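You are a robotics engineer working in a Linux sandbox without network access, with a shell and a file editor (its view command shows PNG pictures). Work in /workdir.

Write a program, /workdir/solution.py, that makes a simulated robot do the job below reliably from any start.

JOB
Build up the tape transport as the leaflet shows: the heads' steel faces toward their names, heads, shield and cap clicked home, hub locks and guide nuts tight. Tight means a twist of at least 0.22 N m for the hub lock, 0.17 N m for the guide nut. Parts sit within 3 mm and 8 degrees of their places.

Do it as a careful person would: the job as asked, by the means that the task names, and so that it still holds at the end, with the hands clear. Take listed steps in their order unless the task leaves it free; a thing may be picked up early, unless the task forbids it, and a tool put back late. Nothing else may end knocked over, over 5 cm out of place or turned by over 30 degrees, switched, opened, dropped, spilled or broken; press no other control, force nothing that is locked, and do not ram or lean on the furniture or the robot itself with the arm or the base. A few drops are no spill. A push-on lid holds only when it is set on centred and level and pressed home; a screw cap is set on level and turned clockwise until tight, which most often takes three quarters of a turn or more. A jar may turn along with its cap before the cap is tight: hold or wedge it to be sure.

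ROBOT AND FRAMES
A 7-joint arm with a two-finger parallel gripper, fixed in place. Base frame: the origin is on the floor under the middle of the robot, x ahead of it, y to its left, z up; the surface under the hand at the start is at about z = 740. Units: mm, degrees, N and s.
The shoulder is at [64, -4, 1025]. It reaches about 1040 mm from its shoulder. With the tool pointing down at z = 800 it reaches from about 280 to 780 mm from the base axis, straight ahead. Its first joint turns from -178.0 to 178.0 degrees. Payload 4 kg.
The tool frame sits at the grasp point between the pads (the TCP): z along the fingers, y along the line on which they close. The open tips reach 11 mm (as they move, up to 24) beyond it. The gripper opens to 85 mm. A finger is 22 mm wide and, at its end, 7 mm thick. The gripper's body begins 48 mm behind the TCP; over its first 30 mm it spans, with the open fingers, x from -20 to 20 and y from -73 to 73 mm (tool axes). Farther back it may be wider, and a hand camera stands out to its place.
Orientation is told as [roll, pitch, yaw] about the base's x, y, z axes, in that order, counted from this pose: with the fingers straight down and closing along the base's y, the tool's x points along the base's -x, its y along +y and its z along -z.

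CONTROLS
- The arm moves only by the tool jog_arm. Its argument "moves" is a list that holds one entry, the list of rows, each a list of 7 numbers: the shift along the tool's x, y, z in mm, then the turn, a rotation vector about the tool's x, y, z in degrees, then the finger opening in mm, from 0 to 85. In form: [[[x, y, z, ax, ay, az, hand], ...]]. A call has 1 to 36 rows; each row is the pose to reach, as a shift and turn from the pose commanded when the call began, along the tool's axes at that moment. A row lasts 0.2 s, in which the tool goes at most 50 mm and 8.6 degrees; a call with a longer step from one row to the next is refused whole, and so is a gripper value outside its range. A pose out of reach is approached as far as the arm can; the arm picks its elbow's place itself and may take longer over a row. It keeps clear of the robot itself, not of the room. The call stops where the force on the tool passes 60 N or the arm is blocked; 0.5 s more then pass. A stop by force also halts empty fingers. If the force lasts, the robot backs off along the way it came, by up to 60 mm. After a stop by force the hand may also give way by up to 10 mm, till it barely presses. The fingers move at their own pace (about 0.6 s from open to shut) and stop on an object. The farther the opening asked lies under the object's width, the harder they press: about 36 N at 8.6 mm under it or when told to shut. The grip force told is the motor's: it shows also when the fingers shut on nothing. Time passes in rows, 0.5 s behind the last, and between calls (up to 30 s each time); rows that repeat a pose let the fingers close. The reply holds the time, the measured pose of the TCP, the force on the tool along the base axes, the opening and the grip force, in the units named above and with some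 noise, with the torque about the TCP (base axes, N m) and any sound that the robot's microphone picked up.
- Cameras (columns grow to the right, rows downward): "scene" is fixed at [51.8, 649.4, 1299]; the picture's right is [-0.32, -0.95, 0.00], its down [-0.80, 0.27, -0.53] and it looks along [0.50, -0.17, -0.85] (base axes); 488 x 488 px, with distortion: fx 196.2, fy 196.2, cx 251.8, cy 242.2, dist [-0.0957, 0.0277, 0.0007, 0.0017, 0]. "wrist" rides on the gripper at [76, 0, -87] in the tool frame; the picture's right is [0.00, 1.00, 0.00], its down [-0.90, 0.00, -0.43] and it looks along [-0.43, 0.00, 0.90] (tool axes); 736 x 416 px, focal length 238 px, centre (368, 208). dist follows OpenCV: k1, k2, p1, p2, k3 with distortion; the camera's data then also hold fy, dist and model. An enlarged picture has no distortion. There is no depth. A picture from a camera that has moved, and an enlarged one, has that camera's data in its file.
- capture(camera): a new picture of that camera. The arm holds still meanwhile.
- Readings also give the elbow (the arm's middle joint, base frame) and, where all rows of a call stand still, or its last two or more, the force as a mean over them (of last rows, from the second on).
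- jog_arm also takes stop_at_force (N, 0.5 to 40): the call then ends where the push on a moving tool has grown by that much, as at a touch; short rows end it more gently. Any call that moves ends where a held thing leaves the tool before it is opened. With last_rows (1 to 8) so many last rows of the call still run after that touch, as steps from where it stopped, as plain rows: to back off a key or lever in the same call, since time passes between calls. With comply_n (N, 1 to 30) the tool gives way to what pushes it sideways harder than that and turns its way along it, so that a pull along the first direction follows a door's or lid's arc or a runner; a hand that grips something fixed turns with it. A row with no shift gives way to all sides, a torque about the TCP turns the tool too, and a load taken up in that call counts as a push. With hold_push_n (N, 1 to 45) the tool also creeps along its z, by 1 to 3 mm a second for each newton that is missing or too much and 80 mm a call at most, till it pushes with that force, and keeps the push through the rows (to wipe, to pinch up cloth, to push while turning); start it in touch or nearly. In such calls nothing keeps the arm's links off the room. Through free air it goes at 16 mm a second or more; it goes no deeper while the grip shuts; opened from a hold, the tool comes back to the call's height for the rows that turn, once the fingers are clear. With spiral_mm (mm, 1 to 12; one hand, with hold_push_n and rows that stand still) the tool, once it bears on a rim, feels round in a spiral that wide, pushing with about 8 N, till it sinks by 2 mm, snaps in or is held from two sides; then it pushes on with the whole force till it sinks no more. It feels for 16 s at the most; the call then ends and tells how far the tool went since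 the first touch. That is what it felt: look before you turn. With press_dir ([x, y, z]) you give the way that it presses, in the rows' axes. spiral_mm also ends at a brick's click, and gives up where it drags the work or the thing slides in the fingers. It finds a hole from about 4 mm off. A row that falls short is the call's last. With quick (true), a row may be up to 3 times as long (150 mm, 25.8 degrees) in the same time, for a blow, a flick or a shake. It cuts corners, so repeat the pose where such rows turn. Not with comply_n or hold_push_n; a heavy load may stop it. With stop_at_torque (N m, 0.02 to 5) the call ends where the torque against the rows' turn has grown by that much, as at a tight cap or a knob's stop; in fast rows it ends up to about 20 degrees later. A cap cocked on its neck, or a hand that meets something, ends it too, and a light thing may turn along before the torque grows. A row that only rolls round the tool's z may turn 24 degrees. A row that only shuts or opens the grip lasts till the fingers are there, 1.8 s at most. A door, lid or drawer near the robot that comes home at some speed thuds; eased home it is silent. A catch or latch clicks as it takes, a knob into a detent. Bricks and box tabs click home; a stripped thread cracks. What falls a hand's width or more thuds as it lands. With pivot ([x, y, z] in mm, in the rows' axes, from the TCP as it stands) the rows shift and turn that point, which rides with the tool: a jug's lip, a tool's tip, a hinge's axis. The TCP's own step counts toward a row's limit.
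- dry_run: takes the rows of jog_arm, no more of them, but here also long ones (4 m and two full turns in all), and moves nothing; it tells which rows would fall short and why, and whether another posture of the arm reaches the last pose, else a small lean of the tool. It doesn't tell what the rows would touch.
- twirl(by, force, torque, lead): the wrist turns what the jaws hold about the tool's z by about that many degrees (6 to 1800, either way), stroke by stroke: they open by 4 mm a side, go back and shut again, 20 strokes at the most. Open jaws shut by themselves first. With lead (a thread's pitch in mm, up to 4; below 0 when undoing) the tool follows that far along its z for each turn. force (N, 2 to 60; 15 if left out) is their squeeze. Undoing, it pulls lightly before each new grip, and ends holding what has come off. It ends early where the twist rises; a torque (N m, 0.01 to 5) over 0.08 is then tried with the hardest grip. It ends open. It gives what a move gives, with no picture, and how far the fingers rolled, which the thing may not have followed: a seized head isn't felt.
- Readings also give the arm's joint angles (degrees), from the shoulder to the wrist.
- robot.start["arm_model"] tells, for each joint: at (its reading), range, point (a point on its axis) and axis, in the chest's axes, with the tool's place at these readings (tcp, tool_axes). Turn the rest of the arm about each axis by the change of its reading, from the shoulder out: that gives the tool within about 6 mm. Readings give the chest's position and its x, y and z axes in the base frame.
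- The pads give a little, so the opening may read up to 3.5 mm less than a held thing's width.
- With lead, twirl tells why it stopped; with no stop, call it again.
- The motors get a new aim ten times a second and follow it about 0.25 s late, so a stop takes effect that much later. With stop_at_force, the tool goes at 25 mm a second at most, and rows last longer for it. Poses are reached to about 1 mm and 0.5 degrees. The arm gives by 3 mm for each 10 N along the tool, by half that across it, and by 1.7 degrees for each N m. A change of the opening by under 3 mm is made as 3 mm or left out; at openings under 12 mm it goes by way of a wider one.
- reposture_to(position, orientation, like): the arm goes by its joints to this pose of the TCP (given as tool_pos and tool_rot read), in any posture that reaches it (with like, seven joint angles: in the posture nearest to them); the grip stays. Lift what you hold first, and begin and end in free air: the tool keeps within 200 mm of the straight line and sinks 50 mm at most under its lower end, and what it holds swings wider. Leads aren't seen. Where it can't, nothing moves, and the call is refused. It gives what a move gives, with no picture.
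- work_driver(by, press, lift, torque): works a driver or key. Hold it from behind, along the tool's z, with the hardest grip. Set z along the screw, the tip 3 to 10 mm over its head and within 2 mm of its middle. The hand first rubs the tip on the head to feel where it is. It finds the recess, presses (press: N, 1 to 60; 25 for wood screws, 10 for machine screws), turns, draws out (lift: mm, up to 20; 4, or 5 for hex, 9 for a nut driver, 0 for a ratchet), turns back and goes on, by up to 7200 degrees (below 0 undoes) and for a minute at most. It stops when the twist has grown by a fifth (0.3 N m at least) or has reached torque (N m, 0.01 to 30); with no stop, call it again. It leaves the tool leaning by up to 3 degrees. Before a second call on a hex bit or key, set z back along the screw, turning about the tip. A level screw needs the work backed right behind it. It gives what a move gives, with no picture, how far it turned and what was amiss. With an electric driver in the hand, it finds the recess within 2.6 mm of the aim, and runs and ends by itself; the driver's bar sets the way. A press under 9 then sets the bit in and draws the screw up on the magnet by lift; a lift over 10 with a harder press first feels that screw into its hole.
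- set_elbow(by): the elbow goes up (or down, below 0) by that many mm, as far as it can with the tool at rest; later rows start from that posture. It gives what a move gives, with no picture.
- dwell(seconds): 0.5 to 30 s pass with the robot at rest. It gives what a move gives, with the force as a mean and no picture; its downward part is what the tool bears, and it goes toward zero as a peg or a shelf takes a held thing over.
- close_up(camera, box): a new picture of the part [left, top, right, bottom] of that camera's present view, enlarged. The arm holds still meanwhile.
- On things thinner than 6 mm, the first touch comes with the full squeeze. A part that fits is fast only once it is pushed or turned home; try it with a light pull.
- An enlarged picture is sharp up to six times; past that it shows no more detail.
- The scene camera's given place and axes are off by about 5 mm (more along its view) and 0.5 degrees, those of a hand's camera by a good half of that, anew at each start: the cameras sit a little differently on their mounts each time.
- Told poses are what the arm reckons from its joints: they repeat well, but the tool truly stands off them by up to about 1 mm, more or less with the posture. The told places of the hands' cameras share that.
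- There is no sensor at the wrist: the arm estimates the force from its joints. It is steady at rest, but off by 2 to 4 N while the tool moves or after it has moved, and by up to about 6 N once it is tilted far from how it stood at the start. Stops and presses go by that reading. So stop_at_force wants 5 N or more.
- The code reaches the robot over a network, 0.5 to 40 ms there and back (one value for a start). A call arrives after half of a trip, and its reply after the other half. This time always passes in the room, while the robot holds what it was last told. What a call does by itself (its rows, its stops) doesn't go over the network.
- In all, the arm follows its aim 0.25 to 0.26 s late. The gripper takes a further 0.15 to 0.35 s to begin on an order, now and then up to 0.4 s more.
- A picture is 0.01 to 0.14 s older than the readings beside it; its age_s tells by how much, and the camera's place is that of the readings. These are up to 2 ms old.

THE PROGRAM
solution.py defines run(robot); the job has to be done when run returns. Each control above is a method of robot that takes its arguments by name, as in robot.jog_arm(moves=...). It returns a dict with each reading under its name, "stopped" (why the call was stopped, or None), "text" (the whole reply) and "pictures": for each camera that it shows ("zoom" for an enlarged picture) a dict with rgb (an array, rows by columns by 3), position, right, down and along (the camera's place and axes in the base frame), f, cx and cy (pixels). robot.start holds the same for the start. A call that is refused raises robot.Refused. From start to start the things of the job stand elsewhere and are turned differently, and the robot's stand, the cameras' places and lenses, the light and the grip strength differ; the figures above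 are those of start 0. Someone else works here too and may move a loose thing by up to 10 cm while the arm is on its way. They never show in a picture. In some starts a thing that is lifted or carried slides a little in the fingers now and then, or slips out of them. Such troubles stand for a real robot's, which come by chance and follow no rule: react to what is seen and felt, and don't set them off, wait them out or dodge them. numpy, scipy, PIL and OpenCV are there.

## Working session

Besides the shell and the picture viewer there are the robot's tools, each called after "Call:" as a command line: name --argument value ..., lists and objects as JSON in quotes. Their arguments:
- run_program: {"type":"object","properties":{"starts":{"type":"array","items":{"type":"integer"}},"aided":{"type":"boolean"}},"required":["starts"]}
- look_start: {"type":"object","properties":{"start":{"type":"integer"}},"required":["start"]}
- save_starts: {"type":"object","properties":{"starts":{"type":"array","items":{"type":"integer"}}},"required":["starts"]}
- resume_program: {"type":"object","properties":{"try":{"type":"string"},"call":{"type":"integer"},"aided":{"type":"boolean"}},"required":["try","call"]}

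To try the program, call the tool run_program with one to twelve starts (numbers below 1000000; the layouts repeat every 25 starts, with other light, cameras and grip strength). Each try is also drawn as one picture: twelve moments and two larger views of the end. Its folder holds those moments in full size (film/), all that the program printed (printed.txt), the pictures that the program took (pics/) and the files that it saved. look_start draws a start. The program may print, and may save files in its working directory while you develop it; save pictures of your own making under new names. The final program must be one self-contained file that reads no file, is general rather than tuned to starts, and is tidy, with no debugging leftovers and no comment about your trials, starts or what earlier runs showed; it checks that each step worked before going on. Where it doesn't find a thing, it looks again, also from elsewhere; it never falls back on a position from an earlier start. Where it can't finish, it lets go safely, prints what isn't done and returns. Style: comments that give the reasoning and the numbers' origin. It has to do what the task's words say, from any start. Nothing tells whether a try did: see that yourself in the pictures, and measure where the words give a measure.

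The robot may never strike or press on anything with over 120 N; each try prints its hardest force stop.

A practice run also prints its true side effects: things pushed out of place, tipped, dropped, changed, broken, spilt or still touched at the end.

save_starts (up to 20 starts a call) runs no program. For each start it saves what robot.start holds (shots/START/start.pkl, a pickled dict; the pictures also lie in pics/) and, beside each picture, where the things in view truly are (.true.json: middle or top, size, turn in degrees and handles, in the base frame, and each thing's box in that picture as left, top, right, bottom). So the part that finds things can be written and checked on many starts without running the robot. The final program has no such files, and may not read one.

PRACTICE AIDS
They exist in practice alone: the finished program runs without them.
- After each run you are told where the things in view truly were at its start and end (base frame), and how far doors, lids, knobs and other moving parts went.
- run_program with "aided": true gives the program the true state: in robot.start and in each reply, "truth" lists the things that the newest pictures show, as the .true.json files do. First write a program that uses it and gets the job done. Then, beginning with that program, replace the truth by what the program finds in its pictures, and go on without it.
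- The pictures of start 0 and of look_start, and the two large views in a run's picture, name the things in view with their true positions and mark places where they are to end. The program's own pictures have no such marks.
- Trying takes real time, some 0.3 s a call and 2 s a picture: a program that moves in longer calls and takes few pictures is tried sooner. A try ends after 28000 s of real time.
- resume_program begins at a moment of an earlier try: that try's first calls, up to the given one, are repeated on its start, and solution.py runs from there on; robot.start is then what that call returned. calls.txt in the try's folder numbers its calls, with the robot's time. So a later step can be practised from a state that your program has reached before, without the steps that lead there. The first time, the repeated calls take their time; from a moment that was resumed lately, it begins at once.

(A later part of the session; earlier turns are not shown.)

```bash
cd /workdir/dev; cat p3_shape.py p4_parts.py
```

```text
class Shape:
    """A body made of upright cylinders and boxes, with the edges that a camera sees on it.

    rounds: (x, y, radius, z0, z1); boxes: (x0, x1, y0, y1, z0, z1); rings (x, y, radius, z) and
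    panels (x0, x1, y0, y1, z) are outlines drawn on its level faces: holes and printing.
    Plain boxes take up room but show no edges. Tints name the colours of the rounds, then the boxes.
    """

    def __init__(self, rounds=(), boxes=(), rings=(), panels=(), plain=(), tints=(), pitch=2.0):
        self.rounds = np.array(rounds, float).reshape(-1, 5)
        self.boxes = np.array([*boxes, *plain], float).reshape(-1, 6)
        self.tints = list(tints)
        self.pitch = pitch
        pieces = []

        def ring(x, y, r, z):
            a = np.linspace(0, 2 * np.pi, max(12, round(2 * np.pi * r / pitch)), endpoint=False) + 0.1
            pieces.append(np.c_[x + r * np.cos(a), y + r * np.sin(a), z + 0 * a, -np.sin(a), np.cos(a), 0 * a])

        def line(a, b):
            a, b = np.array(a, float), np.array(b, float)
            n = max(3, round(np.linalg.norm(b - a) / pitch))
            pieces.append(np.c_[a + np.outer((np.arange(n) + 1) / (n + 1), b - a), np.tile(unit(b - a), (n, 1))])

        def panel(x0, x1, y0, y1, z):
            corners = [(x0, y0, z), (x1, y0, z), (x1, y1, z), (x0, y1, z)]
            for i in range(4):
                line(corners[i - 1], corners[i])

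        for x, y, r, z0, z1 in self.rounds:
            ring(x, y, r, z0)
            ring(x, y, r, z1)
        for x0, x1, y0, y1, z0, z1 in boxes:
            panel(x0, x1, y0, y1, z0)
            panel(x0, x1, y0, y1, z1)
            for x, y in itertools.product((x0, x1), (y0, y1)):
                line((x, y, z0), (x, y, z1))
        for item in rings:
            ring(*item)
        for item in panels:
            panel(*item)
        self.fixed = np.vstack(pieces)
        self.walls = np.array([(x, y, r, z, side) for x, y, r, z0, z1 in self.rounds for side in (-1, 1)
                               for z in np.linspace(z0, z1, max(2, round((z1 - z0) / pitch)) + 2)[1:-1]])
        self.skin = self.patches()
        self.points = np.vstack([self.fixed[::2, :3], self.skin[:, :3]])
        self.middle = (self.points.min(0) + self.points.max(0)) / 2
        self.size = np.linalg.norm(self.points - self.middle, axis=1).max()

    def patches(self):
        """Small patches of the surface, as rows of place, normal, area and the solid's number."""
        def cells(low, high):
            n = int(np.clip((high - low) / (2.5 * self.pitch), 2, 16))
            return low + (np.arange(n) + 0.5) * (high - low) / n

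        rows = []
        for number, (x, y, r, z0, z1) in enumerate(self.rounds):
            around, heights, radii = cells(0, 2 * np.pi * r) / r, cells(z0, z1), cells(0.35 * r, r)
            for c, s in zip(np.cos(around), np.sin(around)):
                rows += [(x + r * c, y + r * s, z, c, s, 0, 2 * np.pi * r * (z1 - z0) / len(around) / len(heights), number)
                         for z in heights]
                rows += [(x + d * c, y + d * s, z, 0, 0, up, 2 * np.pi * d * 0.65 * r / len(around) / len(radii), number)
                         for d in radii for z, up in ((z0, -1), (z1, 1))]
        for number, box in enumerate(self.boxes, len(self.rounds)):
            spans = box.reshape(3, 2)
            for axis, side in itertools.product(range(3), (0, 1)):
                places = list(itertools.product(*(spans[i, side:side + 1] if i == axis else cells(*spans[i])
                                                  for i in range(3))))
                area = np.prod(np.delete(np.diff(spans), axis)) / len(places)
                rows += [(*p, *np.eye(3)[axis] * (2 * side - 1), area, number) for p in places]
        rows = np.array(rows)
        return rows[self.distance(rows[:, :3] + 0.2 * rows[:, 3:6]) > 0]

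    def distance(self, points):
        """How far points (in the body's frame) lie outside the body; below 0 inside."""
        x, y, z = np.moveaxis(points, -1, 0)
        gaps = [(np.maximum(x0 - x, x - x1), np.maximum(y0 - y, y - y1), np.maximum(z0 - z, z - z1))
                for x0, x1, y0, y1, z0, z1 in self.boxes]
        gaps += [(np.hypot(x - cx, y - cy) - r, np.maximum(z0 - z, z - z1)) for cx, cy, r, z0, z1 in self.rounds]
        return np.min([np.sqrt(sum(np.maximum(g, 0) ** 2 for g in gap)) + np.minimum(np.max(gap, 0), 0)
                       for gap in gaps], 0)

    def hides(self, points, eye, shrink=0.1):
        """Whether the body stands between each point and the eye (both in its own frame)."""
        way = eye - points
        way = np.where(np.abs(way) < 1e-9, 1e-9, way)
        hidden = np.zeros(way.shape[:-1], bool)
        for box in self.boxes:
            a, b = (box[0::2] + shrink - points) / way, (box[1::2] - shrink - points) / way
            enter, leave = np.minimum(a, b).max(-1), np.maximum(a, b).min(-1)
            hidden |= (enter < leave) & (leave > 0) & (enter < 1)
        flat = (way[..., :2] ** 2).sum(-1)
        for x, y, r, z0, z1 in self.rounds:
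            off = points[..., :2] - (x, y)
            mid = -(off * way[..., :2]).sum(-1) / flat
            half = np.sqrt(np.maximum(mid ** 2 - ((off ** 2).sum(-1) - (r - shrink) ** 2) / flat, 0))
            a, b = (z0 + shrink - points[..., 2]) / way[..., 2], (z1 - shrink - points[..., 2]) / way[..., 2]
            enter, leave = np.maximum(mid - half, np.minimum(a, b)), np.minimum(mid + half, np.maximum(a, b))
            hidden |= (enter < leave) & (leave > 0) & (enter < 1)
        return hidden

    def edges(self, eyes, every=1):
        """Edge points, their directions and whether they show, for eyes (n, 3) in the body's frame."""
        items = np.broadcast_to(self.fixed, (len(eyes),) + self.fixed.shape)
        if len(self.walls):
            x, y, r, z, side = self.walls.T
            dx, dy = eyes[:, :1] - x, eyes[:, 1:2] - y
            a = np.arctan2(dy, dx) + side * np.arccos(np.minimum(r / np.maximum(np.hypot(dx, dy), 1e-6), 1))
            sides = np.stack([x + r * np.cos(a), y + r * np.sin(a), z + 0 * a, 0 * a, 0 * a, 1 + 0 * a], -1)
            items = np.concatenate([items, sides], 1)
        points, directions = items[:, ::every, :3], items[:, ::every, 3:]
        sight = unit(eyes[:, None] - points)
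        end_on = np.abs((sight * directions).sum(-1)) > 0.96
        return points, directions, ~self.hides(points, eyes[:, None]) & ~end_on

    def faces(self, eyes):
        """How large each patch of the skin looks from each eye (n, 3); 0 where it is hidden."""
        points, normals = self.skin[:, :3], self.skin[:, 3:6]
        facing = np.maximum((unit(eyes[:, None] - points) * normals).sum(-1), 0)
        return facing * self.skin[:, 6] * ~self.hides(points, eyes[:, None])


def sample(image, pixels):
    flat = np.ascontiguousarray(pixels, np.float32).reshape(-1, pixels.shape[-2], 2)
    out = cv2.remap(image, flat, None, cv2.INTER_LINEAR, borderMode=cv2.BORDER_REPLICATE)
    return out.reshape(pixels.shape[:-1] + image.shape[2:])


def match_edges(shape, pose, view, reach, covers=()):
    """Looks up to `reach` mm to both sides of each of the model's edges for the picture's edge.

    Returns the points (base frame), their normals in the picture, the offsets found (px), the
    clearness of each (0 to 1), the scale (px per mm) and the points' numbers in the model.
    """
    eye = view.pose[:3, 3]
    points, directions, shown = (a[0] for a in shape.edges(apply(inv(pose), eye[None])))
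    points, directions = apply(pose, points), directions @ pose[:3, :3].T
    pixels = view.project(points)
    depth = (points - eye) @ view.pose[:3, 2]
    shown = shown.copy()
    shown[shown] = view.sees(points[shown], covers)
    index = np.flatnonzero(shown)
    if not len(index):
        return None
    points, pixels, scale = points[index], pixels[index], view.f / depth[index]
    along = unit(view.project(points + 0.1 * directions[index]) - pixels)
    normal = along[:, ::-1] * (1, -1)
    span = np.maximum(reach * scale, 1.5)
    n = int(min(span.max(), 40) * 2) + 2
    steps = np.arange(-n, n + 1) * 0.5
    gx, gy, noise = view.gradients()
    energy = 0
    for slide in (-1.5, 0.0, 1.5):
        spots = (pixels + slide * along)[:, None] + steps[:, None] * normal[:, None]
        energy = energy + np.stack([sample(gx, spots), sample(gy, spots)], -1) / 3
    across = np.linalg.norm((energy * normal[:, None, None]).sum(-1), axis=-1)
    lengthwise = np.linalg.norm((energy * along[:, None, None]).sum(-1), axis=-1)
    left, mid, right = across[:, :-2], across[:, 1:-1], across[:, 2:]
    strength = np.maximum(mid - 1.5 * lengthwise[:, 1:-1] - noise, 0) * ((mid >= left) & (mid > right))
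    clear = strength / (strength + 2 * noise)
    near = np.exp(-(steps[1:-1] / span[:, None]) ** 2) * (np.abs(steps[1:-1]) <= span[:, None])
    pick = (np.arange(len(index)), np.argmax(clear * strength ** 0.25 * near, 1))
    bend = np.minimum(left[pick] - 2 * mid[pick] + right[pick], -1e-6)
    offset = steps[1:-1][pick[1]] + 0.25 * np.clip((left[pick] - right[pick]) / bend, -1, 1)
    return points, normal, offset, clear[pick] * (near[pick] > 0), scale, index


def pixel_jacobian(view, points, normal, about):
    """How far each point moves along its normal (px) for a twist of the points about a frame."""
    local = apply(inv(view.pose), points)
    z = local[:, 2:]
    pull = view.f / z * np.c_[normal, -(normal * local[:, :2]).sum(1, keepdims=True) / z]
    pull = pull @ view.pose[:3, :3].T @ about[:3, :3]
    return np.c_[pull, np.cross(apply(inv(about), points), pull)]


def edge_weights(offset, clear, scale, reach):
    width = np.maximum(0.5 * reach * scale, 0.7)
    return clear ** 2 / (1 + (offset / width) ** 2) ** 2 / (0.3 + 0.1 * scale) ** 2


def fit_pose(shape, pose, views, reaches=(3, 2, 1.2, 0.8, 0.5), covers=(), anchor=None):
    """Moves the model until its edges lie on those of the pictures.

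    anchor = (pose, frame, spreads): what is known beforehand, as six spreads (mm, radians) along
    and about that frame's axes.
    """
    for reach in np.repeat(reaches, 2):
        H, g = np.diag([0.3] * 3 + [60.0] * 3), np.zeros(6)
        for view in views:
            found = match_edges(shape, pose, view, reach, covers)
            if found is not None:
                points, normal, offset, clear, scale, _ = found
                J = pixel_jacobian(view, points, normal, pose)
                weight = edge_weights(offset, clear, scale, reach)
                H += J.T @ (J * weight[:, None])
                g += J.T @ (weight * offset)
        if anchor is not None:
            known, axes, spreads = anchor
            turned = Rotation.from_matrix(known[:3, :3] @ pose[:3, :3].T).as_rotvec()
            A = np.kron(np.eye(2), axes[:3, :3].T @ pose[:3, :3]) / np.array(spreads)[:, None]
            miss = np.r_[(known[:3, 3] - pose[:3, 3]) @ axes[:3, :3], turned @ axes[:3, :3]] / spreads
            H += A.T @ A
            g += A.T @ miss
        pose = pose @ twist(np.linalg.solve(H, g))
    return pose


def edge_support(shape, pose, views, covers=(), slack=0.6):
    """For each edge point in view, how well the picture bears it out (0 to 1)."""
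    marks = []
    for view in views:
        found = match_edges(shape, pose, view, 1.5 * slack, covers)
        if found is not None:
            _, _, offset, clear, scale, _ = found
            marks.append(clear * np.exp(-(offset / np.maximum(slack * scale, 1.0)) ** 2))
    return np.concatenate(marks) if marks else np.zeros(0)


# All sizes were measured with the wrist camera. Outlines lie a little inside the chamfered edges.
TABLE_TOP, MAT_TOP, DECK_TOP = 740.0, 748.0, 788.0

# The deck's frame lies on its top, x along the long side, the heads' names toward -y.
SPINDLES = [(-100, 66), (100, 66)]
GUIDES = [(-148, -50), (148, -50)]
SOCKETS = [(-52, -30), (-10, -30), (32, -30)]
SHIELD_POSTS = [(-80, -30), (60, -30)]
PIN = (82, -94)
SLOTS = [(-60, 0), (0, 0), (60, 0)]


class Kind:
    """A sort of thing: its shape, and the attitudes in which it can rest (for the search)."""

    def __init__(self, name, shape, attitudes, tint):
        self.name, self.shape, self.attitudes, self.tint = name, shape, np.array(attitudes), tint
        self.round = not len(shape.boxes)


def leanings(tilts):
    """Rotations that lean the upright by these angles, in directions about 14 degrees apart."""
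    return [turn(heading(way), tilt) for tilt in tilts
            for way in np.linspace(0, 360, max(1, round(26 * math.sin(math.radians(tilt)))), endpoint=False)]


def spun(rests, step, around=360):
    return [turn(UP, yaw) @ rest for rest in rests for yaw in np.arange(0, around, step)]


def turned(name, tint, steps, tilts, bores=(), pitch=1.5):
    """A round part from its steps (radius, top), starting at z = 0."""
    feet = [0] + [top for _, top in steps]
    shape = Shape([(0, 0, r, foot, top) for (r, top), foot in zip(steps, feet)], tints=[tint] * len(steps),
                  rings=[(0, 0, r, z) for r in bores for z in (0, feet[-1])], pitch=pitch)
    return Kind(name, shape, leanings(tilts), tint)


def head(name, tint):
    """A head's frame lies under its body, in the middle of the peg; the steel face looks along -y."""
    shape = Shape(boxes=[(-9.7, 9.7, -6.9, 10.7, 0.3, 21.5), (-5.6, 5.6, -3.15, 3.15, -6.8, 0.3),
                         (-9.7, 9.7, -9.2, -6.9, 0.3, 21.5)], plain=[(-6.5, 6.5, -12.6, -9.2, 0.3, 21.5)],
                  tints=[tint, "brass"], pitch=1.5)
    rests = [turn(axis, 90) for axis in (X, -X, Y, -Y)] + [turn(X, 180)]
    tipped = [turn(heading(way), tilt) @ rest for rest in rests for tilt, step in ((18, 90), (36, 90))
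              for way in range(0, 360, step)] + [turn(heading(way), 26) @ rest for rest in rests for way in range(45, 360, 90)]
    return Kind(name, shape, spun(rests, 10) + spun(tipped, 20), tint)


DECK = Kind("deck", Shape(
    rounds=[(*p, *size) for p in SPINDLES for size in ((10.3, 0, 3), (3.9, 3, 51.2))]
    + [(*p, *size) for p in GUIDES for size in ((7.9, 0, 4), (2.9, 4, 47.3))]
    + [(*p, *size) for p in SHIELD_POSTS for size in ((5, 0, 35.4), (3, 35.4, 43.3))]
    + [(82, -68, 7.6, 0, 4), (82, -68, 3.9, 4, 27.5), (*PIN, 2.9, 5, 30.3)],
    boxes=[(-179.2, 179.2, -124.2, 124.2, -4, 0), (-68, 48, -44, -16, 0, 8), (29.7, 90.3, -101.3, -86.7, 0, 5)],
    plain=[(-179.2, 179.2, -124.2, 124.2, -40, -4)], rings=[(*p, 49.3, 0) for p in SPINDLES],
    panels=[(x - 6.55, x + 6.55, y - 4.15, y + 4.15, 8) for x, y in SOCKETS]
    + [(x - 19.15, x + 19.15, -68.4, -56.1, 0) for x, _ in SOCKETS],
    tints=[None] * 15 + ["bright", "black"], pitch=3), spun([np.eye(3)], 3), "bright")
RACK = Kind("rack", Shape(boxes=[(-85, 85, -18, 18, 0, 10)], tints=["wood"],
                          panels=[(x - 6.6, x + 6.6, -4.15, 4.15, 10) for x, _ in SLOTS]), spun([np.eye(3)], 3, 180), "wood")
MAT = Shape(boxes=[(-438, 438, -157, 157, -8, 0)], pitch=8)
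LEAFLET = Shape(boxes=[(-210, 210, 0, 297, -3, 0)], tints=["bright"], pitch=6)

ANY_TILT = (0, 13, 26, 39, 55, 72, 90)
REEL = turned("reel table", "pale", [(44.5, 6), (15.4, 20)], (0, 6, 12, 24), [4.8], pitch=2)
ADAPTOR = turned("hub adaptor", "black", [(37.8, 8), (24.8, 30)], (0, 8, 16, 28, 40), [4.7], pitch=2)
LOCK = turned("hub lock", "orange", [(16, 16)], ANY_TILT, [4.4])
FLANGE = turned("guide flange", "pale", [(15.6, 8)], ANY_TILT, [3.9])
SLEEVE = turned("guide sleeve", "pale", [(10.4, 15.6)], ANY_TILT, [3.5])
NUT = turned("guide nut", "brass", [(12.1, 13)], ANY_TILT, [3.8])
ROLLER = turned("pinch roller", "black", [(18, 15.4)], ANY_TILT, [3.5, 7.6])
CAP = Kind("cap", Shape([(0, 0, 10.9, 0, 11.8)], rings=[(0, 0, 3.6, 0)], tints=["red"], pitch=1.5),
           leanings(ANY_TILT + (108, 125, 141, 160, 180)), "red")
SHIELD = Kind("shield", Shape(boxes=[(-80, 80, -16.9, 16.9, 0.2, 11.8)], tints=["blue"],
                              rings=[(x, 0, 3.6, z) for x in (-70, 70) for z in (0.2, 11.8)]),
              spun([turn(X, roll) for roll in (0, -15, 15, -30, 30, 90)], 3, 180), "blue")
HEADS = [head("erase head", "black"), head("record head", "red"), head("play head", "green")]


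def reach_of(width):
    """How far the fingertips stand beyond the TCP; they swing on links of 57 mm."""
    return 24 - 57.15 * (0.996 - math.sqrt(1 - ((width / 2 - 5.2) / 57.15) ** 2))


def hand_boxes(width):
    w, tip = width / 2, reach_of(width)
    finger = [(11, w, w + 7.5, tip - 14, tip), (11, w, w + 10, tip - 26, tip - 14), (11, w, w + 15, tip - 38, tip - 26),
              (19.5, min(w, 12), w + 32, -78, tip - 38)]
    return [(-x, x, *sorted((s * y0, s * y1)), z0, z1) for x, y0, y1, z0, z1 in finger for s in (-1, 1)]
```

```bash
cd /workdir/dev; cat p5_find.py mat0.py lib0.py draw.py bundle.py util.py t.py
```

```text
def level_grid(centre, cell, nx, ny=None):
    x, y = np.meshgrid(np.arange(-nx, nx + 1), np.arange(-(ny or nx), (ny or nx) + 1))
    return np.dstack([x, y, 0 * x]) * cell + centre


def edge_field(image):
    """The edges of an image as cosine and sine of twice their direction; faint ones count less."""
    light = np.log(image.astype(np.float32) + 20)
    gx, gy = (cv2.Sobel(light, cv2.CV_32F, *d) / 8 for d in ((1, 0), (0, 1)))
    a, b = (gy * gy - gx * gx).sum(2), -2 * (gx * gy).sum(2)
    return np.stack([a, b]) / (np.hypot(a, b) + 0.05 ** 2)


def tint_weights(shape, seen):
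    """Shares of the skin's patches in the colour score: a small patch of its own colour counts much."""
    solids = shape.skin[:, 7].astype(int)
    weights = {}
    for name in set(shape.tints) - {None}:
        area = seen * np.isin(solids, [i for i, tint in enumerate(shape.tints) if tint == name])
        weights[name] = area / np.sqrt(area.sum(-1, keepdims=True) + 1e-6)
    total = sum(w.sum(-1, keepdims=True) for w in weights.values())
    return {name: w / (total + 1e-6) for name, w in weights.items()}


def guesses(kind, views, spot, span, covers=(), count=6):
    """The poses near a spot on the ground whose outline and colours match the pictures best.

    Each attitude of the model is laid over each picture at every shift; the pictures' scores
    are then added up for each place in space.
    """
    shape, R = kind.shape, kind.attitudes
    cell = max(shape.size / 28, 0.9)
    n, k = math.ceil(span / cell), math.ceil(1.5 * shape.size / cell)
    rise = -((shape.points - shape.middle) @ R[:, 2].T).min(0)
    middles = spot + rise[:, None] * UP
    centre = spot + rise.mean() * UP
    places = np.array(list(itertools.product(range(-n, n + 1), range(-n, n + 1), np.array([-6, -3, 0, 3, 6]) / cell)))
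    margin = n + math.ceil(8 / cell)
    grid = level_grid(centre, cell, k + margin)
    total = np.zeros((len(R), len(places)), np.float32)
    for view in views:
        eye = view.pose[:3, 3]
        seen = view.sees(grid, covers).astype(np.float32)
        if seen[k:-k, k:-k].mean() < 0.3:
            continue

        def flat(points):
            ray = np.einsum("nij,nkj->nki", R, points - shape.middle) + middles[:, None] - eye
            return (eye[:2] + ray[..., :2] * (centre[2] - eye[2]) / ray[..., 2:] - centre[:2]) / cell

        eyes = np.einsum("nij,ni->nj", R, eye - middles) + shape.middle
        points, directions, shown = shape.edges(eyes, every=2)
        at = flat(points)
        dx, dy = np.moveaxis(unit(flat(points + 0.1 * directions) - at), -1, 0)
        share = shown / (shown.sum(1, keepdims=True) + 1e-6)
        layers = [(cv2.GaussianBlur(field * seen, (0, 0), 0.7), at, share * weight) for field, weight in
                  zip(edge_field(view.plan(view.rgb, grid)), (dx * dx - dy * dy, 2 * dx * dy))]
        at = flat(np.broadcast_to(shape.skin[:, :3], (len(R), len(shape.skin), 3)))
        layers += [(view.plan(view.tint(name), grid) * seen, at, 0.6 * weight)
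                   for name, weight in tint_weights(shape, shape.faces(eyes)).items()]
        score = 0
        for image, at, weight in layers:
            rows, items = np.nonzero(weight)
            x, y = np.clip(np.rint(at[rows, items]).astype(int) + k, 0, 2 * k).T
            used, columns = np.unique(y * (2 * k + 1) + x, return_inverse=True)
            windows = np.lib.stride_tricks.sliding_window_view(image, (2 * margin + 1,) * 2)[divmod(used, 2 * k + 1)]
            model = sparse.csr_matrix((weight[rows, items].astype(np.float32), (rows, columns)), (len(R), len(used)))
            score = score + model @ windows.reshape(len(used), (2 * margin + 1) ** 2).astype(np.float32)
        slant = (centre - eye)[:2] / (eye[2] - centre[2])
        x, y = np.clip(np.rint(places[:, :2] + places[:, 2:] * slant).astype(int) + margin, 0, 2 * margin).T
        total += score[:, y * (2 * margin + 1) + x]
    best, poses = total.argmax(1), []
    for i in np.argsort(-total.max(1)):
        pose = frame(R[i], middles[i] + places[best[i]] * cell - R[i] @ shape.middle)
        if all((angle(pose[:3, 2], other[:3, 2]) if kind.round else apart(pose, other)[1]) > 22 for other in poses):
            poses.append(pose)
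            if len(poses) == count:
                break
    return poses


def judge(shape, pose, views, covers=()):
    """How well the pictures bear out a pose, from 0 to 1: its edges, and less so its colours."""
    edges = edge_support(shape, pose, views, covers, slack=max(0.7, shape.size / 120))
    points, fits, areas = apply(pose, shape.skin[:, :3]), [], []
    for view in views:
        seen = shape.faces(apply(inv(pose), view.pose[None, :3, 3]))[0] * view.sees(points, covers)
        pixels = view.project(points)[None]
        fits.append(sum(weight @ sample(view.tint(name), pixels)[0] for name, weight in tint_weights(shape, seen).items()))
        areas.append(seen.sum())
    if len(edges) < 0.25 * len(shape.fixed) or not sum(areas):
        return 0.0
    return edges.mean() * (0.25 + 0.75 * min(1.0, np.average(fits, weights=areas) / 0.8))


def settle(shape, pose, views, covers=(), reach=None):
    """Fits a guess; its height is held loosely, for where only one picture shows the thing."""
    reach = reach or max(2.0, shape.size / 22)
    return fit_pose(shape, pose, views, np.geomspace(reach, 0.7, 4), covers, (pose, np.eye(4), (9, 9, 2, 1, 1, 1)))


def identify(kind, views, spot, span=12, covers=(), count=6):
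    """The best pose of a thing near a spot on the ground, as (score, pose)."""
    views = [view for view in views if view.sees(level_grid(spot, kind.shape.size / 2, 1), covers).any()]
    poses = [settle(kind.shape, pose, views, covers) for pose in guesses(kind, views, spot, span, covers, count)]
    return max(((judge(kind.shape, pose, views, covers), pose) for pose in poses), key=lambda found: found[0])


class Chart:
    """Pictures laid onto a level grid, to find the spots where a kind of thing may lie."""

    CELL = 2.0

    def __init__(self, views, grid, allowed, covers=()):
        self.views, self.grid, self.allowed = views, grid, allowed
        self.seen = [view.sees(grid, covers) & allowed for view in views]
        self.fields = [edge_field(view.plan(view.rgb, grid)) * seen for view, seen in zip(views, self.seen)]

    def spots(self, kind, count):
        """Blobs of the thing's colour and size, and for a round thing circles of its radius."""
        shape = kind.shape
        radius = (shape.rounds[0, 2] if kind.round else 0.5 * shape.size) / self.CELL
        x, y = np.meshgrid(*[np.arange(-math.ceil(radius) - 4, math.ceil(radius) + 5)] * 2)
        ring = np.exp(-((np.hypot(x, y) - radius) / 1.2) ** 2)
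        ring = ring / ring.sum() * -np.exp(2j * np.arctan2(y, x))
        score = np.zeros(self.allowed.shape, np.float32)
        for view, seen, field in zip(self.views, self.seen, self.fields):
            tint = view.plan(view.tint(kind.tint), self.grid) * seen
            inner = cv2.GaussianBlur(tint, (0, 0), 0.6 * radius)
            found = inner - cv2.GaussianBlur(tint, (0, 0), 1.5 * radius)
            if kind.round:
                circle = cv2.filter2D(field[0], -1, ring.real) + cv2.filter2D(field[1], -1, ring.imag)
                found = 0.5 * found + circle * ramp(inner, 0, 0.5)
            score += cv2.GaussianBlur(cv2.dilate(np.maximum(found * seen, 0) ** 2, np.ones((5, 5))), (0, 0), 2)
        score /= np.maximum(cv2.GaussianBlur(np.sum(self.seen, 0, np.float32), (0, 0), 3), 1)
        spots = []
        while len(spots) < count and score.max() > 0.06 ** 2:
            row, column = np.unravel_index(score.argmax(), score.shape)
            spots.append(self.grid[row, column])
            cv2.circle(score, (int(column), int(row)), int(1.3 * radius) + 5, 0, -1)
        return spots


MAT = (876.0, 314.0)
def find_mat(view):
    cell = 8.0
    xs, ys = np.arange(-900, 900, cell), np.arange(0, 1100, cell)
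    x, y = np.meshgrid(np.abs(np.arange(-61, 62)) * cell, np.abs(np.arange(-26, 27)) * cell)
    inner = (x < MAT[0] / 2) & (y < MAT[1] / 2)
    wings, border = inner & (x > 190), ~inner & (x > 190)
    kernel = (wings / wings.sum() - border / border.sum()).astype(np.float32)
    best = None
    for az in np.arange(-90, 90, 1.5):
        plane = frame(turn(UP, az - 90), (0, 0, 748))
        image, seen = view.plan(plane, xs, ys)
        c = np.log(image.astype(np.float32) + 20)
        tint = np.minimum(c[..., 1] - c[..., 0], c[..., 1] - c[..., 2])
        usual = np.median(tint[seen & (image.max(2) > 60)]) if seen.any() else 0
        score = cv2.filter2D(np.clip(tint - usual, 0, 0.15) * seen / 0.15, -1, kernel, borderType=cv2.BORDER_CONSTANT)
        row, col = np.unravel_index(np.argmax(score), score.shape)
        if best is None or score[row, col] > best[0]:
            best = score[row, col], plane @ shift(xs[col], ys[row])
    return best[1], best[0]
for f in ['p0_head','p1_arm','p2_cam','p3_shape','p4_parts','p5_find','draw','bundle']: exec(compile(open(f'/workdir/dev/{f}.py').read(),f,'exec'))
import time,sys,os
def survey(st):
    M=pickle.load(open(f'runs/010_start{st}/mat.pkl','rb'))
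    V=[loadview(f'runs/010_start{st}/s{j}.pkl') for j in range(6)]
    x,y=np.meshgrid(np.r_[-560:-460:10,460:560:10],np.arange(-120,200,10)); P=apply(M,np.dstack([x,y,0*x-8]))
    c=np.vstack([v.plan(v.rgb,P)[v.sees(P)] for v in V]).astype(float); w=np.median(c/c.mean(1,keepdims=True),0)
    for v in V: v.white=w
    return M,V
def draw(view,items,sc=1.0,covers=()):
    im=cv2.resize(view.rgb[:,:,::-1],None,fx=sc,fy=sc,interpolation=cv2.INTER_CUBIC).copy()
    for shape,pose in items:
        f=match_edges(shape,pose,view,0.9,covers)
        if f is None: continue
        px=(view.project(f[0])+0.5)*sc-0.5
        q=f[3]*np.exp(-(f[2]/np.maximum(0.6*f[4],1))**2)
        for p,c in zip(px,q): cv2.circle(im,(int(p[0]*8),int(p[1]*8)),8,(0,255,0) if c>0.35 else (255,0,255),-1,cv2.LINE_AA,3)
    return im
def sheet(ims,cols,name):
    H=max(i.shape[0] for i in ims);W=max(i.shape[1] for i in ims)
    M=np.zeros((H*((len(ims)+cols-1)//cols),W*cols,3),np.uint8)
    for k,i in enumerate(ims): M[k//cols*H:k//cols*H+i.shape[0],k%cols*W:k%cols*W+i.shape[1]]=i
    cv2.imwrite(name,M)
def loadview(path,mount=np.eye(4)):
    r=pickle.load(open(path,'rb'))
    tool=frame(Rotation.from_euler('xyz',r['tool_rot'],degrees=True).as_matrix()@FLIP,r['tool_pos']) if 'tool_pos' in r else None
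    v=View(list(r['pictures'].values())[0],mount); v.reply=r; v.tool=tool
    return v
import pickle
np.set_printoptions(precision=2,suppress=True,linewidth=200)
def allpts(S,eye): return S.edges(eye[None])[0][0]
def bundle(make,P,free,poses,groups,mount,reaches,fitmount=True,vs=(0.3,0.001),verbose=False,pprior=3.0):
    """groups: list (per pose) of views; per-view corrections are kept in v.corr"""
    P=dict(P); poses=list(poses); views=[v for g in groups for v in g]
    for v in views:
        if not hasattr(v,'corr'): v.corr=np.zeros(6)
    nf=len(free); npo=6*len(poses)
    for reach in reaches:
        S=make(P); Sd=[]
        for k in free:
            for e in (1e-3,-1e-3):
                S2=make({**P,k:P[k]+e})
                if len(S2.fixed)==len(S.fixed) and len(S2.walls)==len(S.walls): break
            Sd.append((S2,e))
        N=nf+npo+6+6*len(views); H=np.zeros((N,N)); g=np.zeros(N); iv=0; res=[]
        for ip,grp in enumerate(groups):
            T=poses[ip]
            for v in grp:
                v.pose=v.told@twist(v.corr)@mount
                f=match_edges(S,T,v,reach); o=nf+npo+6+6*iv; iv+=1
                w0=np.r_[[1/vs[0]**2]*3,[1/vs[1]**2]*3]*30
                H[o:o+6,o:o+6]+=np.diag(w0); g[o:o+6]-=w0*v.corr
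                if f is None: continue
                pts,n,off,cl,sc,idx=f
                J=np.zeros((len(pts),N)); Jp=pixel_jacobian(v,pts,n,T)
                eye=apply(inv(T),v.pose[:3,3]); p0=allpts(S,eye)[idx]
                for j,(S2,e) in enumerate(Sd): J[:,j]=(Jp[:,:3]*(allpts(S2,eye)[idx]-p0)/e).sum(1)
                J[:,nf+6*ip:nf+6*ip+6]=Jp
                Jc=-pixel_jacobian(v,pts,n,v.pose)
                if fitmount: J[:,nf+npo:nf+npo+6]=Jc
                J[:,o:o+6]=Jc
                w=edge_weights(off,cl,sc,reach); H+=J.T@(J*w[:,None]); g+=J.T@(w*off)
                res.append(np.median(np.abs(off/sc)[cl>0.4]) if (cl>0.4).any() else 0)
        H+=np.diag(np.r_[[pprior]*nf,np.tile([.3]*3+[60]*3,len(poses)+1+len(views))])
        d=np.linalg.solve(H,g)
        for j,k in enumerate(free): P[k]+=d[j]
        poses=[T@twist(d[nf+6*i:nf+6*i+6]) for i,T in enumerate(poses)]
        mount=mount@twist(d[nf+npo:nf+npo+6])
        for i,v in enumerate(views): v.corr=v.corr+d[nf+npo+6+6*i:][:6]; v.pose=v.told@twist(v.corr)@mount
        if verbose: print(reach,round(np.mean(res),3),mount[:3,3],poses[0][:3,3])
    return P,poses,mount
def vec(T): return np.r_[T[:3,3],Rotation.from_matrix(T[:3,:3]).as_rotvec(degrees=True)]
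import pickle
np.set_printoptions(precision=2,suppress=True,linewidth=200)
LOG=open('log.txt','a')
def log(*a):
    print(*a,file=LOG,flush=True)
def keep(name,reply):
    pickle.dump(reply,open(name+'.pkl','wb'))
    for k,p in reply['pictures'].items(): cv2.imwrite(name+'.png',p['rgb'][:,:,::-1])
CAM=frame(np.c_[[0,1,0],[-0.9027,0,-0.4301],[-0.4301,0,0.9027]],[76,0,-87])
def tool_pose(p,az,tilt=0,roll=0):
    # camera on the far side (az), tool leaning outward by tilt
    x=heading(az); R=np.c_[x,np.cross(-UP,x),-UP]
    return frame(turn(np.cross(x,UP),tilt)@R@turn(UP,roll),p)
def aim(arm,P,halfw,name):
    c=arm.pose@CAM; l=apply(inv(c),P); u,v=l[:2]/l[2]*237.7+[368,208]
    w=max(62,halfw*237.7/l[2]); h=w*416/736
    u=np.clip(u,w,736-w); v=np.clip(v,h,416-h)
    r=arm.robot.close_up(camera='wrist',box=[int(u-w),int(v-h),int(u+w),int(v+h)]); keep(name,r); return r
def look_pose(P,az,tilt,d,roll=0,up=0):
    T=tool_pose([0,0,0],az,tilt,roll)
    ray=T[:3,:3]@turn([0,1,0],up)@CAM[:3,2]
    T[:3,3]=P-ray*d-T[:3,:3]@CAM[:3,3]
    return T
def repost(arm,T):
    q=arm.kin.joints(T[None])[0][0]
    rpy=Rotation.from_matrix(T[:3,:3]@FLIP).as_euler('xyz',degrees=True)
    return arm.note(arm.robot.reposture_to(position=[float(v) for v in T[:3,3]],orientation=[float(v) for v in rpy],like=[float(v) for v in q]))
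def err(T,arm):
    return np.r_[arm.pose[:3,3]-T[:3,3],Rotation.from_matrix(arm.pose[:3,:3]@T[:3,:3].T).as_rotvec(degrees=True)]
exec(open('dev/lib0.py').read())
import json
for st in (0,1,2,4,5,6,7,8,10,11,12,14):
    M,V=survey(st); t=time.time()
    s,D=identify(DECK,V,apply(M,[10,-10,0]),110,count=3)
    tr=json.load(open(f'shots/{st}/pics/000_scene.true.json'))['things'][0]
    M2=fit_pose(MAT,M,V,(20,14,9,6,4,2,1.5),[(DECK.shape,D)],(M,M,(30,30,2,.003,.003,.1)))
    az=math.degrees(math.atan2(M2[1,0],M2[0,0]))
    L=Kind('leaflet',LEAFLET,[turn(UP,az+a)@turn(X,62) for a in np.arange(-24,25,2)],'bright')
    sl,T=identify(L,V,apply(M2,[0,310,-8]),130,[(DECK.shape,D)],count=1)
    print(st,round(s,2),vec(D),tr['centre'],tr['yaw'],'mat',vec(inv(M)@M2),round(edge_support(MAT,M2,V,[(DECK.shape,D)],1.5).mean(),2),'leaf',round(sl,2),vec(inv(M2)@T),round(time.time()-t,1))
```

```bash
cd /workdir; cat dev/x.py dev/mk.sh dev/m.py; cat shots/0/pics/000_scene.true.json | head -c 3000; ls runs; ls runs/010_start0
```

```text
MOUNT=pickle.load(open('/workdir/dev/mount3.pkl','rb'))
START=pickle.load(open('/workdir/shots/3/start.pkl','rb'))
def vec(T): return np.r_[T[:3,3],Rotation.from_matrix(T[:3,:3]).as_rotvec(degrees=True)]
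CAMX=inv(frame(Rotation.from_euler('xyz',START['tool_rot'],degrees=True).as_matrix()@FLIP,START['tool_pos']))@View(START['pictures']['wrist']).told
class X:
    def __init__(s,robot):
        s.robot=robot
        if 'arm_model' not in robot.start:
            for k in ('arm_model',): robot.start[k]=START[k]
        s.arm=Arm(robot); s.k=0; s.arm.opening=min(85,robot.start['grip_width'])
        s.D=frame(turn(UP,-44.93),[424.69,411.06,788.5])
    def say(s,tag,r=None):
        r=r or s.arm.reply
        extra=[l for l in r['text'].split('\n') if not l.startswith(('time','tool_','force','torque','grip','joint','elbow','chest','mean'))]
        log(tag,'t',r['time'],'pos',vec(s.arm.pose)[:3],'F',r['force'],r.get('mean force',''),'T',r['torque'],'w',r['grip_width'],r['gripper_force'],'|',' / '.join(extra))
    def see(s,P,half,name=None):
        a=s.arm; c=a.pose@CAM; l=apply(inv(c),P); u,v=l[:2]/l[2]*237.7+[368,208]
        w=min(368,max(62,half*237.7/l[2])); h=w*416/736
        u=np.clip(u,w,736-w); v=np.clip(v,h,416-h)
        r=s.robot.close_up(camera='wrist',box=[int(u-w),int(v-h),int(u+w),int(v+h)])
        r.update({k:a.reply[k] for k in ('tool_pos','tool_rot','grip_width')})
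        s.k+=1; keep(name or f'v{s.k}',r)
        v=View(r['pictures']['zoom'],MOUNT); a.pose=v.tool=v.told@inv(CAMX); v.covers=[(Shape(boxes=hand_boxes(a.reply['grip_width']),pitch=30),a.pose)]
        return v
    def go(s,T,**k):
        s.arm.sweep(T,**k); return s.arm.follow([T])
    def up(s,z=900):
        a=s.arm; a.move(frame(a.aim[:3,:3],[*a.aim[:2,3],z]))
    def find(s,kind,T):
        P=T[:3,3]+[0,0,8]; az=math.degrees(math.atan2(P[1],P[0])); V=[]
        s.up()
        for roll in (-40,40):
            for extra in range(0,50,5):
                G=frame(p=P)@frame(turn(np.cross(heading(az),UP),extra))@frame(p=-P)@look_pose(P,az-roll,-5,220)
                if s.arm.kin.joints(G[None])[1][0]>20: break
            s.go(G,opening=85); V.append(s.see(P,90 if kind in('reel','adaptor') else 160 if kind=='shield' else 55))
        T=fit_pose(SHAPES[kind],T,V,(4,3,2,1.2,.8,.5)); log(kind,vec(T),edge_support(SHAPES[kind],T,V).mean())
        return T
    def pick(s,kind,T,G,w,squeeze=9):
        a=s.arm
        s.go(G@shift(z=-50),opening=w+14); a.move(G,step=10,stop_at_force=10); s.say('down')
        a.follow([a.aim],w-squeeze); s.say('shut')
        held=inv(a.pose)@T
        a.move(shift(z=40)@a.aim,step=15); s.say('lifted')
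        return held
    def inhand(s,kind,held):
        a=s.arm; v=s.see(apply(a.pose@held,[0,0,8]),80 if kind in('reel','adaptor') else 140 if kind=='shield' else 45)
        T=fit_pose(SHAPES[kind],a.pose@held,[v],(2,1.2,.8,.5),anchor=(a.pose@held,a.pose,(1,1,.5,.01,.02,.01)))
        log('in hand',vec(inv(a.pose@held)@T),edge_support(SHAPES[kind],T,[v]).mean())
        cv2.imwrite(f'h{s.k}.png',draw(v,[(SHAPES[kind],T)]))
        return inv(a.pose)@T
    def deck(s,P,covers=()):
        a=s.arm; v=s.see(P,130)
        D=fit_pose(DECK,s.D,[v],(2,1.2,.8,.5),covers,anchor=(s.D,s.D,(2,2,.3,.002,.002,.01)))
        log('deck',vec(inv(s.D)@D),edge_support(DECK,D,[v],covers).mean())
        cv2.imwrite(f'd{s.k}.png',draw(v,[(DECK,D)],covers=covers))
        return D
    def put(s,kind,held,xy,tip,z,off=(0,0),roll=0,force=8,covers=(),spiral=True):
        a=s.arm; s.up(900)
        s.go(seat(s,held,apply(s.D,[*xy,tip+20]),roll)); held=s.inhand(kind,held)
        D=s.deck(apply(s.D,[xy[0]*0.8,xy[1]*0.8,0]),[(SHAPES[kind],a.pose@held),*covers])
        at=lambda h:seat(s,held,apply(D,[xy[0]+off[0],xy[1]+off[1],h]),roll)
        where=lambda:apply(inv(D),(a.pose@held)[:3,3])
        a.move(at(tip+8),step=6); c=frame(p=(a.aim[:3,3]-a.pose[:3,3])*[1,1,0]); log('  at',where())
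        a.move(c@at(tip+2.5),step=3); c=frame(p=(a.aim[:3,3]-a.pose[:3,3])*[1,1,0]); log('  at',where())
        a.move(c@at(z-2),step=2.5,stop_at_force=force); s.say('in'); log('  at',where())
        if spiral and where()[2]>max(tip-2,z+3):
            a.follow([a.aim]*4,hold_push_n=8,spiral_mm=4); s.say('spiral'); log('  at',where())
            a.move(shift(z=z-2-where()[2])@a.aim,step=2.5,stop_at_force=force); s.say('in'); log('  at',where())
        return held,where
    def let(s,w):
        a=s.arm; a.follow([a.aim],w+10); s.say('open'); a.move(a.aim@shift(z=-45),step=15); s.say('away')
    def fetch(s,kind,p,w,foot,tilt=0,roll=0):
        T=s.find(kind,frame(p=p) if len(p)==3 else p); return s.pick(kind,T,top_grip(T,w,foot,roll,tilt),w)
def top_grip(T,w,foot,roll=0,tilt=0):
    P=T[:3,3]; az=math.degrees(math.atan2(P[1],P[0]))
    G=tool_pose(P+[0,0,foot],az,tilt,roll)
    return G@shift(z=-reach_of(w))
def seat(x,held,p,az_roll=0):
    # tool pose putting the held round part upright at p
    P=np.array(p); az=math.degrees(math.atan2(P[1],P[0]))
    G=tool_pose([0,0,0],az,0,az_roll); R=swing((G@held)[:3,2],UP)@G[:3,:3]
    return frame(R,P-R@held[:3,3])
cd /workdir; cat dev/p0_head.py dev/p1_arm.py dev/p2_cam.py dev/p3_shape.py dev/p4_parts.py dev/util.py dev/draw.py dev/x.py dev/$1.py > solution.py
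import sys,cv2,numpy as np
# usage: m.py out cols scale files...
out,cols,sc=sys.argv[1],int(sys.argv[2]),float(sys.argv[3])
ims=[]
for f in sys.argv[4:]:
    im=cv2.imread(f)
    if im is None: print('missing',f); continue
    im=cv2.resize(im,None,fx=sc,fy=sc,interpolation=cv2.INTER_AREA if sc<1 else cv2.INTER_CUBIC)
    cv2.putText(im,f.split('/')[-1][:-4],(3,14),0,0.5,(0,255,255),1)
    ims.append(im)
H=max(i.shape[0] for i in ims);W=max(i.shape[1] for i in ims)
rows=(len(ims)+cols-1)//cols
M=np.zeros((H*rows,W*cols,3),np.uint8)
for k,i in enumerate(ims): M[k//cols*H:k//cols*H+i.shape[0],k%cols*W:k%cols*W+i.shape[1]]=i
cv2.imwrite(out,M)
{"time_s": 0.0, "things": [{"name": "transport deck", "centre": [389.0, 375.0, 794.0], "size": [360.0, 250.0, 92.0], "yaw": -45.0, "tilt": 0, "foot_top_z": [748.0, 840.0], "box": [238, 179, 343, 288]}, {"name": "reel table", "centre": [276.0, 622.0, 758.0], "size": [90.0, 90.0, 20.0], "yaw": -45.0, "tilt": 0, "foot_top_z": [748.0, 768.0], "box": [220, 266, 251, 295]}, {"name": "hub adaptor", "centre": [186.0, 725.0, 763.0], "size": [76.0, 76.0, 30.0], "yaw": 64.0, "tilt": 0, "foot_top_z": [748.0, 778.0], "box": [194, 307, 223, 337]}, {"name": "guide flange", "centre": [214.0, 521.0, 752.0], "size": [32.0, 32.0, 8.0], "yaw": -33.0, "tilt": 0, "foot_top_z": [748.0, 756.0], "box": [269, 282, 281, 294]}, {"name": "guide flange", "centre": [178.0, 595.0, 752.0], "size": [32.0, 32.0, 8.0], "yaw": -45.0, "tilt": 0, "foot_top_z": [748.0, 756.0], "box": [249, 302, 261, 314]}, {"name": "guide sleeve", "centre": [143.0, 517.0, 756.0], "size": [21.0, 20.0, 16.0], "yaw": 53.0, "tilt": 0, "foot_top_z": [748.0, 764.0], "box": [283, 305, 292, 315]}, {"name": "reel table", "centre": [636.0, 262.0, 758.0], "size": [90.0, 90.0, 20.0], "yaw": -45.0, "tilt":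 0, "foot_top_z": [748.0, 768.0], "box": [282, 170, 303, 185]}, {"name": "hub adaptor", "centre": [719.0, 179.0, 763.0], "size": [76.0, 76.0, 30.0], "yaw": -45.0, "tilt": 0, "foot_top_z": [748.0, 778.0], "box": [292, 154, 309, 168]}, {"name": "guide flange", "centre": [744.0, 322.0, 744.0], "size": [32.0, 32.0, 8.0], "yaw": 88.0, "tilt": 0, "foot_top_z": [740.0, 748.0], "box": [265, 164, 273, 169]}, {"name": "guide flange", "centre": [576.0, 130.0, 752.0], "size": [32.0, 32.0, 8.0], "yaw": 172.0, "tilt": 0, "foot_top_z": [748.0, 756.0], "box": [322, 177, 331, 183]}, {"name": "guide sleeve", "centre": [771.0, 274.0, 748.0], "size": [21.0, 20.0, 16.0], "yaw": -89.0, "tilt": 0, "foot_top_z": [740.0, 756.0]}, {"name": "pinch roller", "centre": [636.0, 97.0, 756.0], "size": [36.0, 35.0, 16.0], "yaw": -109.0, "tilt": 0, "foot_top_z": [748.0, 764.0], "box": [321, 165, 330, 173]}, {"name": "hub lock", "centre": [141.0, 637.0, 756.0], "size": [32.0, 30.0, 16.0], "yaw": -75.0, "tilt": 0, "foot_top_z": [748.0, 764.0], "box": [238, 320, 252, 334]}, {"name": "guide nut", "centre": [18.0, 602.0, 754.0], "size": [25.0, 24.0, 13.0], "yaw": -110.0, "tilt": 0, "foot_top_z": [748.0, 761.0], "box": [270, 367, 281, 378]}, {"name": "hub lock", "centre": [713.0, 78.0, 756.0], "size": [32.0, 30.0, 16.0], "yaw": -19.0, "tilt": 0, "foot_top_z": [748.0, 764.0], "box": [317, 155, 324, 162]}, {"name": "guide nut", "centre": [787.0, 143.0, 752.0], "size": [25.0, 24.0, 13.0], "yaw": -101.0, "tilt": 32, "foot_top_z": [737.0, 766.0]}]}002_start1
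003_start3
004_start3
005_start3
006_start3
007_start13
007_start9
008_start17
009_start17
010_start0
010_start1
010_start10
010_start11
010_start12
010_start14
010_start2
010_start4
010_start5
010_start6
010_start7
010_start8
011_start3
012_start3
013_start3
014_start3
015_start3
016_start3
017_start3
018_start3
019_start3
calls.txt
film
film.png
log.txt
mat.pkl
pics
printed.txt
s0.pkl
s0.png
s1.pkl
s1.png
s2.pkl
s2.png
s3.pkl
s3.png
s4.pkl
s4.png
s5.pkl
s5.png
solution.py
wide.pkl
wide.png
```

View /workdir/start0/pics/000_scene.png

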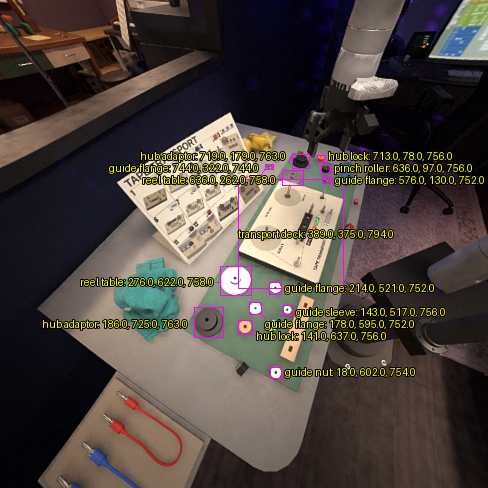

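```bash
cd /workdir; python dev/m.py view/a.png 2 1.0 runs/010_start0/s{0,1,2,3,4,5}.png; python -c "
import cv2; print(cv2.imread('runs/010_start0/s0.png').shape)"; cat runs/010_start0/calls.txt | cut -c1-200; tail -30 runs/010_start0/solution.py
```

```text
(416, 736, 3)
1 1.9 s jog_arm
2 6.6 s jog_arm
3 6.7 s close_up
4 8.0 s jog_arm
5 8.0 s close_up
6 10.9 s jog_arm
7 10.9 s close_up
8 11.0 s capture
9 12.9 s jog_arm
10 12.9 s close_up
11 15.2 s jog_arm
12 15.2 s close_up
13 16.3 s jog_arm
14 16.4 s close_up
    w=max(62,halfw*237.7/l[2]); h=w*416/736
    u=np.clip(u,w,736-w); v=np.clip(v,h,416-h)
    r=arm.robot.close_up(camera='wrist',box=[int(u-w),int(v-h),int(u+w),int(v+h)]); keep(name,r); return r
def look_pose(P,az,tilt,d,roll=0,up=0):
    T=tool_pose([0,0,0],az,tilt,roll)
    ray=T[:3,:3]@turn([0,1,0],up)@CAM[:3,2]
    T[:3,3]=P-ray*d-T[:3,:3]@CAM[:3,3]
    return T
def repost(arm,T):
    q=arm.kin.joints(T[None])[0][0]
    rpy=Rotation.from_matrix(T[:3,:3]@FLIP).as_euler('xyz',degrees=True)
    return arm.note(arm.robot.reposture_to(position=[float(v) for v in T[:3,3]],orientation=[float(v) for v in rpy],like=[float(v) for v in q]))
def err(T,arm):
    return np.r_[arm.pose[:3,3]-T[:3,3],Rotation.from_matrix(arm.pose[:3,:3]@T[:3,:3].T).as_rotvec(degrees=True)]
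def run(robot):
    arm=Arm(robot)
    M,_=find_mat(View(robot.start['pictures']['scene']))
    pickle.dump(M,open('mat.pkl','wb'))
    az=math.degrees(math.atan2(M[1,1],M[0,1]))
    arm.move(frame(arm.pose[:3,:3],[*arm.pose[:2,3],1070]))
    k=0
    for x,y in ((-370,-60),(-370,150),(0,150),(0,-60),(390,-60),(390,150)):
        c=apply(M,[x*0.9,-50 if y<0 else 60,420])
        T=tool_pose([0,0,0],az,8 if y<0 else 21)
        T[:3,3]=c-T[:3,:3]@CAM[:3,3]
        r=arm.sweep(T)
        log(k,apart(T,arm.pose),r['joint angles'])
        u=368-(x*0.1)*238/420
        keep(f's{k}',robot.close_up(camera='wrist',box=[int(u-184),36,int(u+184),244])); k+=1
        if x==0 and y>0: keep('wide',robot.capture(camera='wrist'))
```

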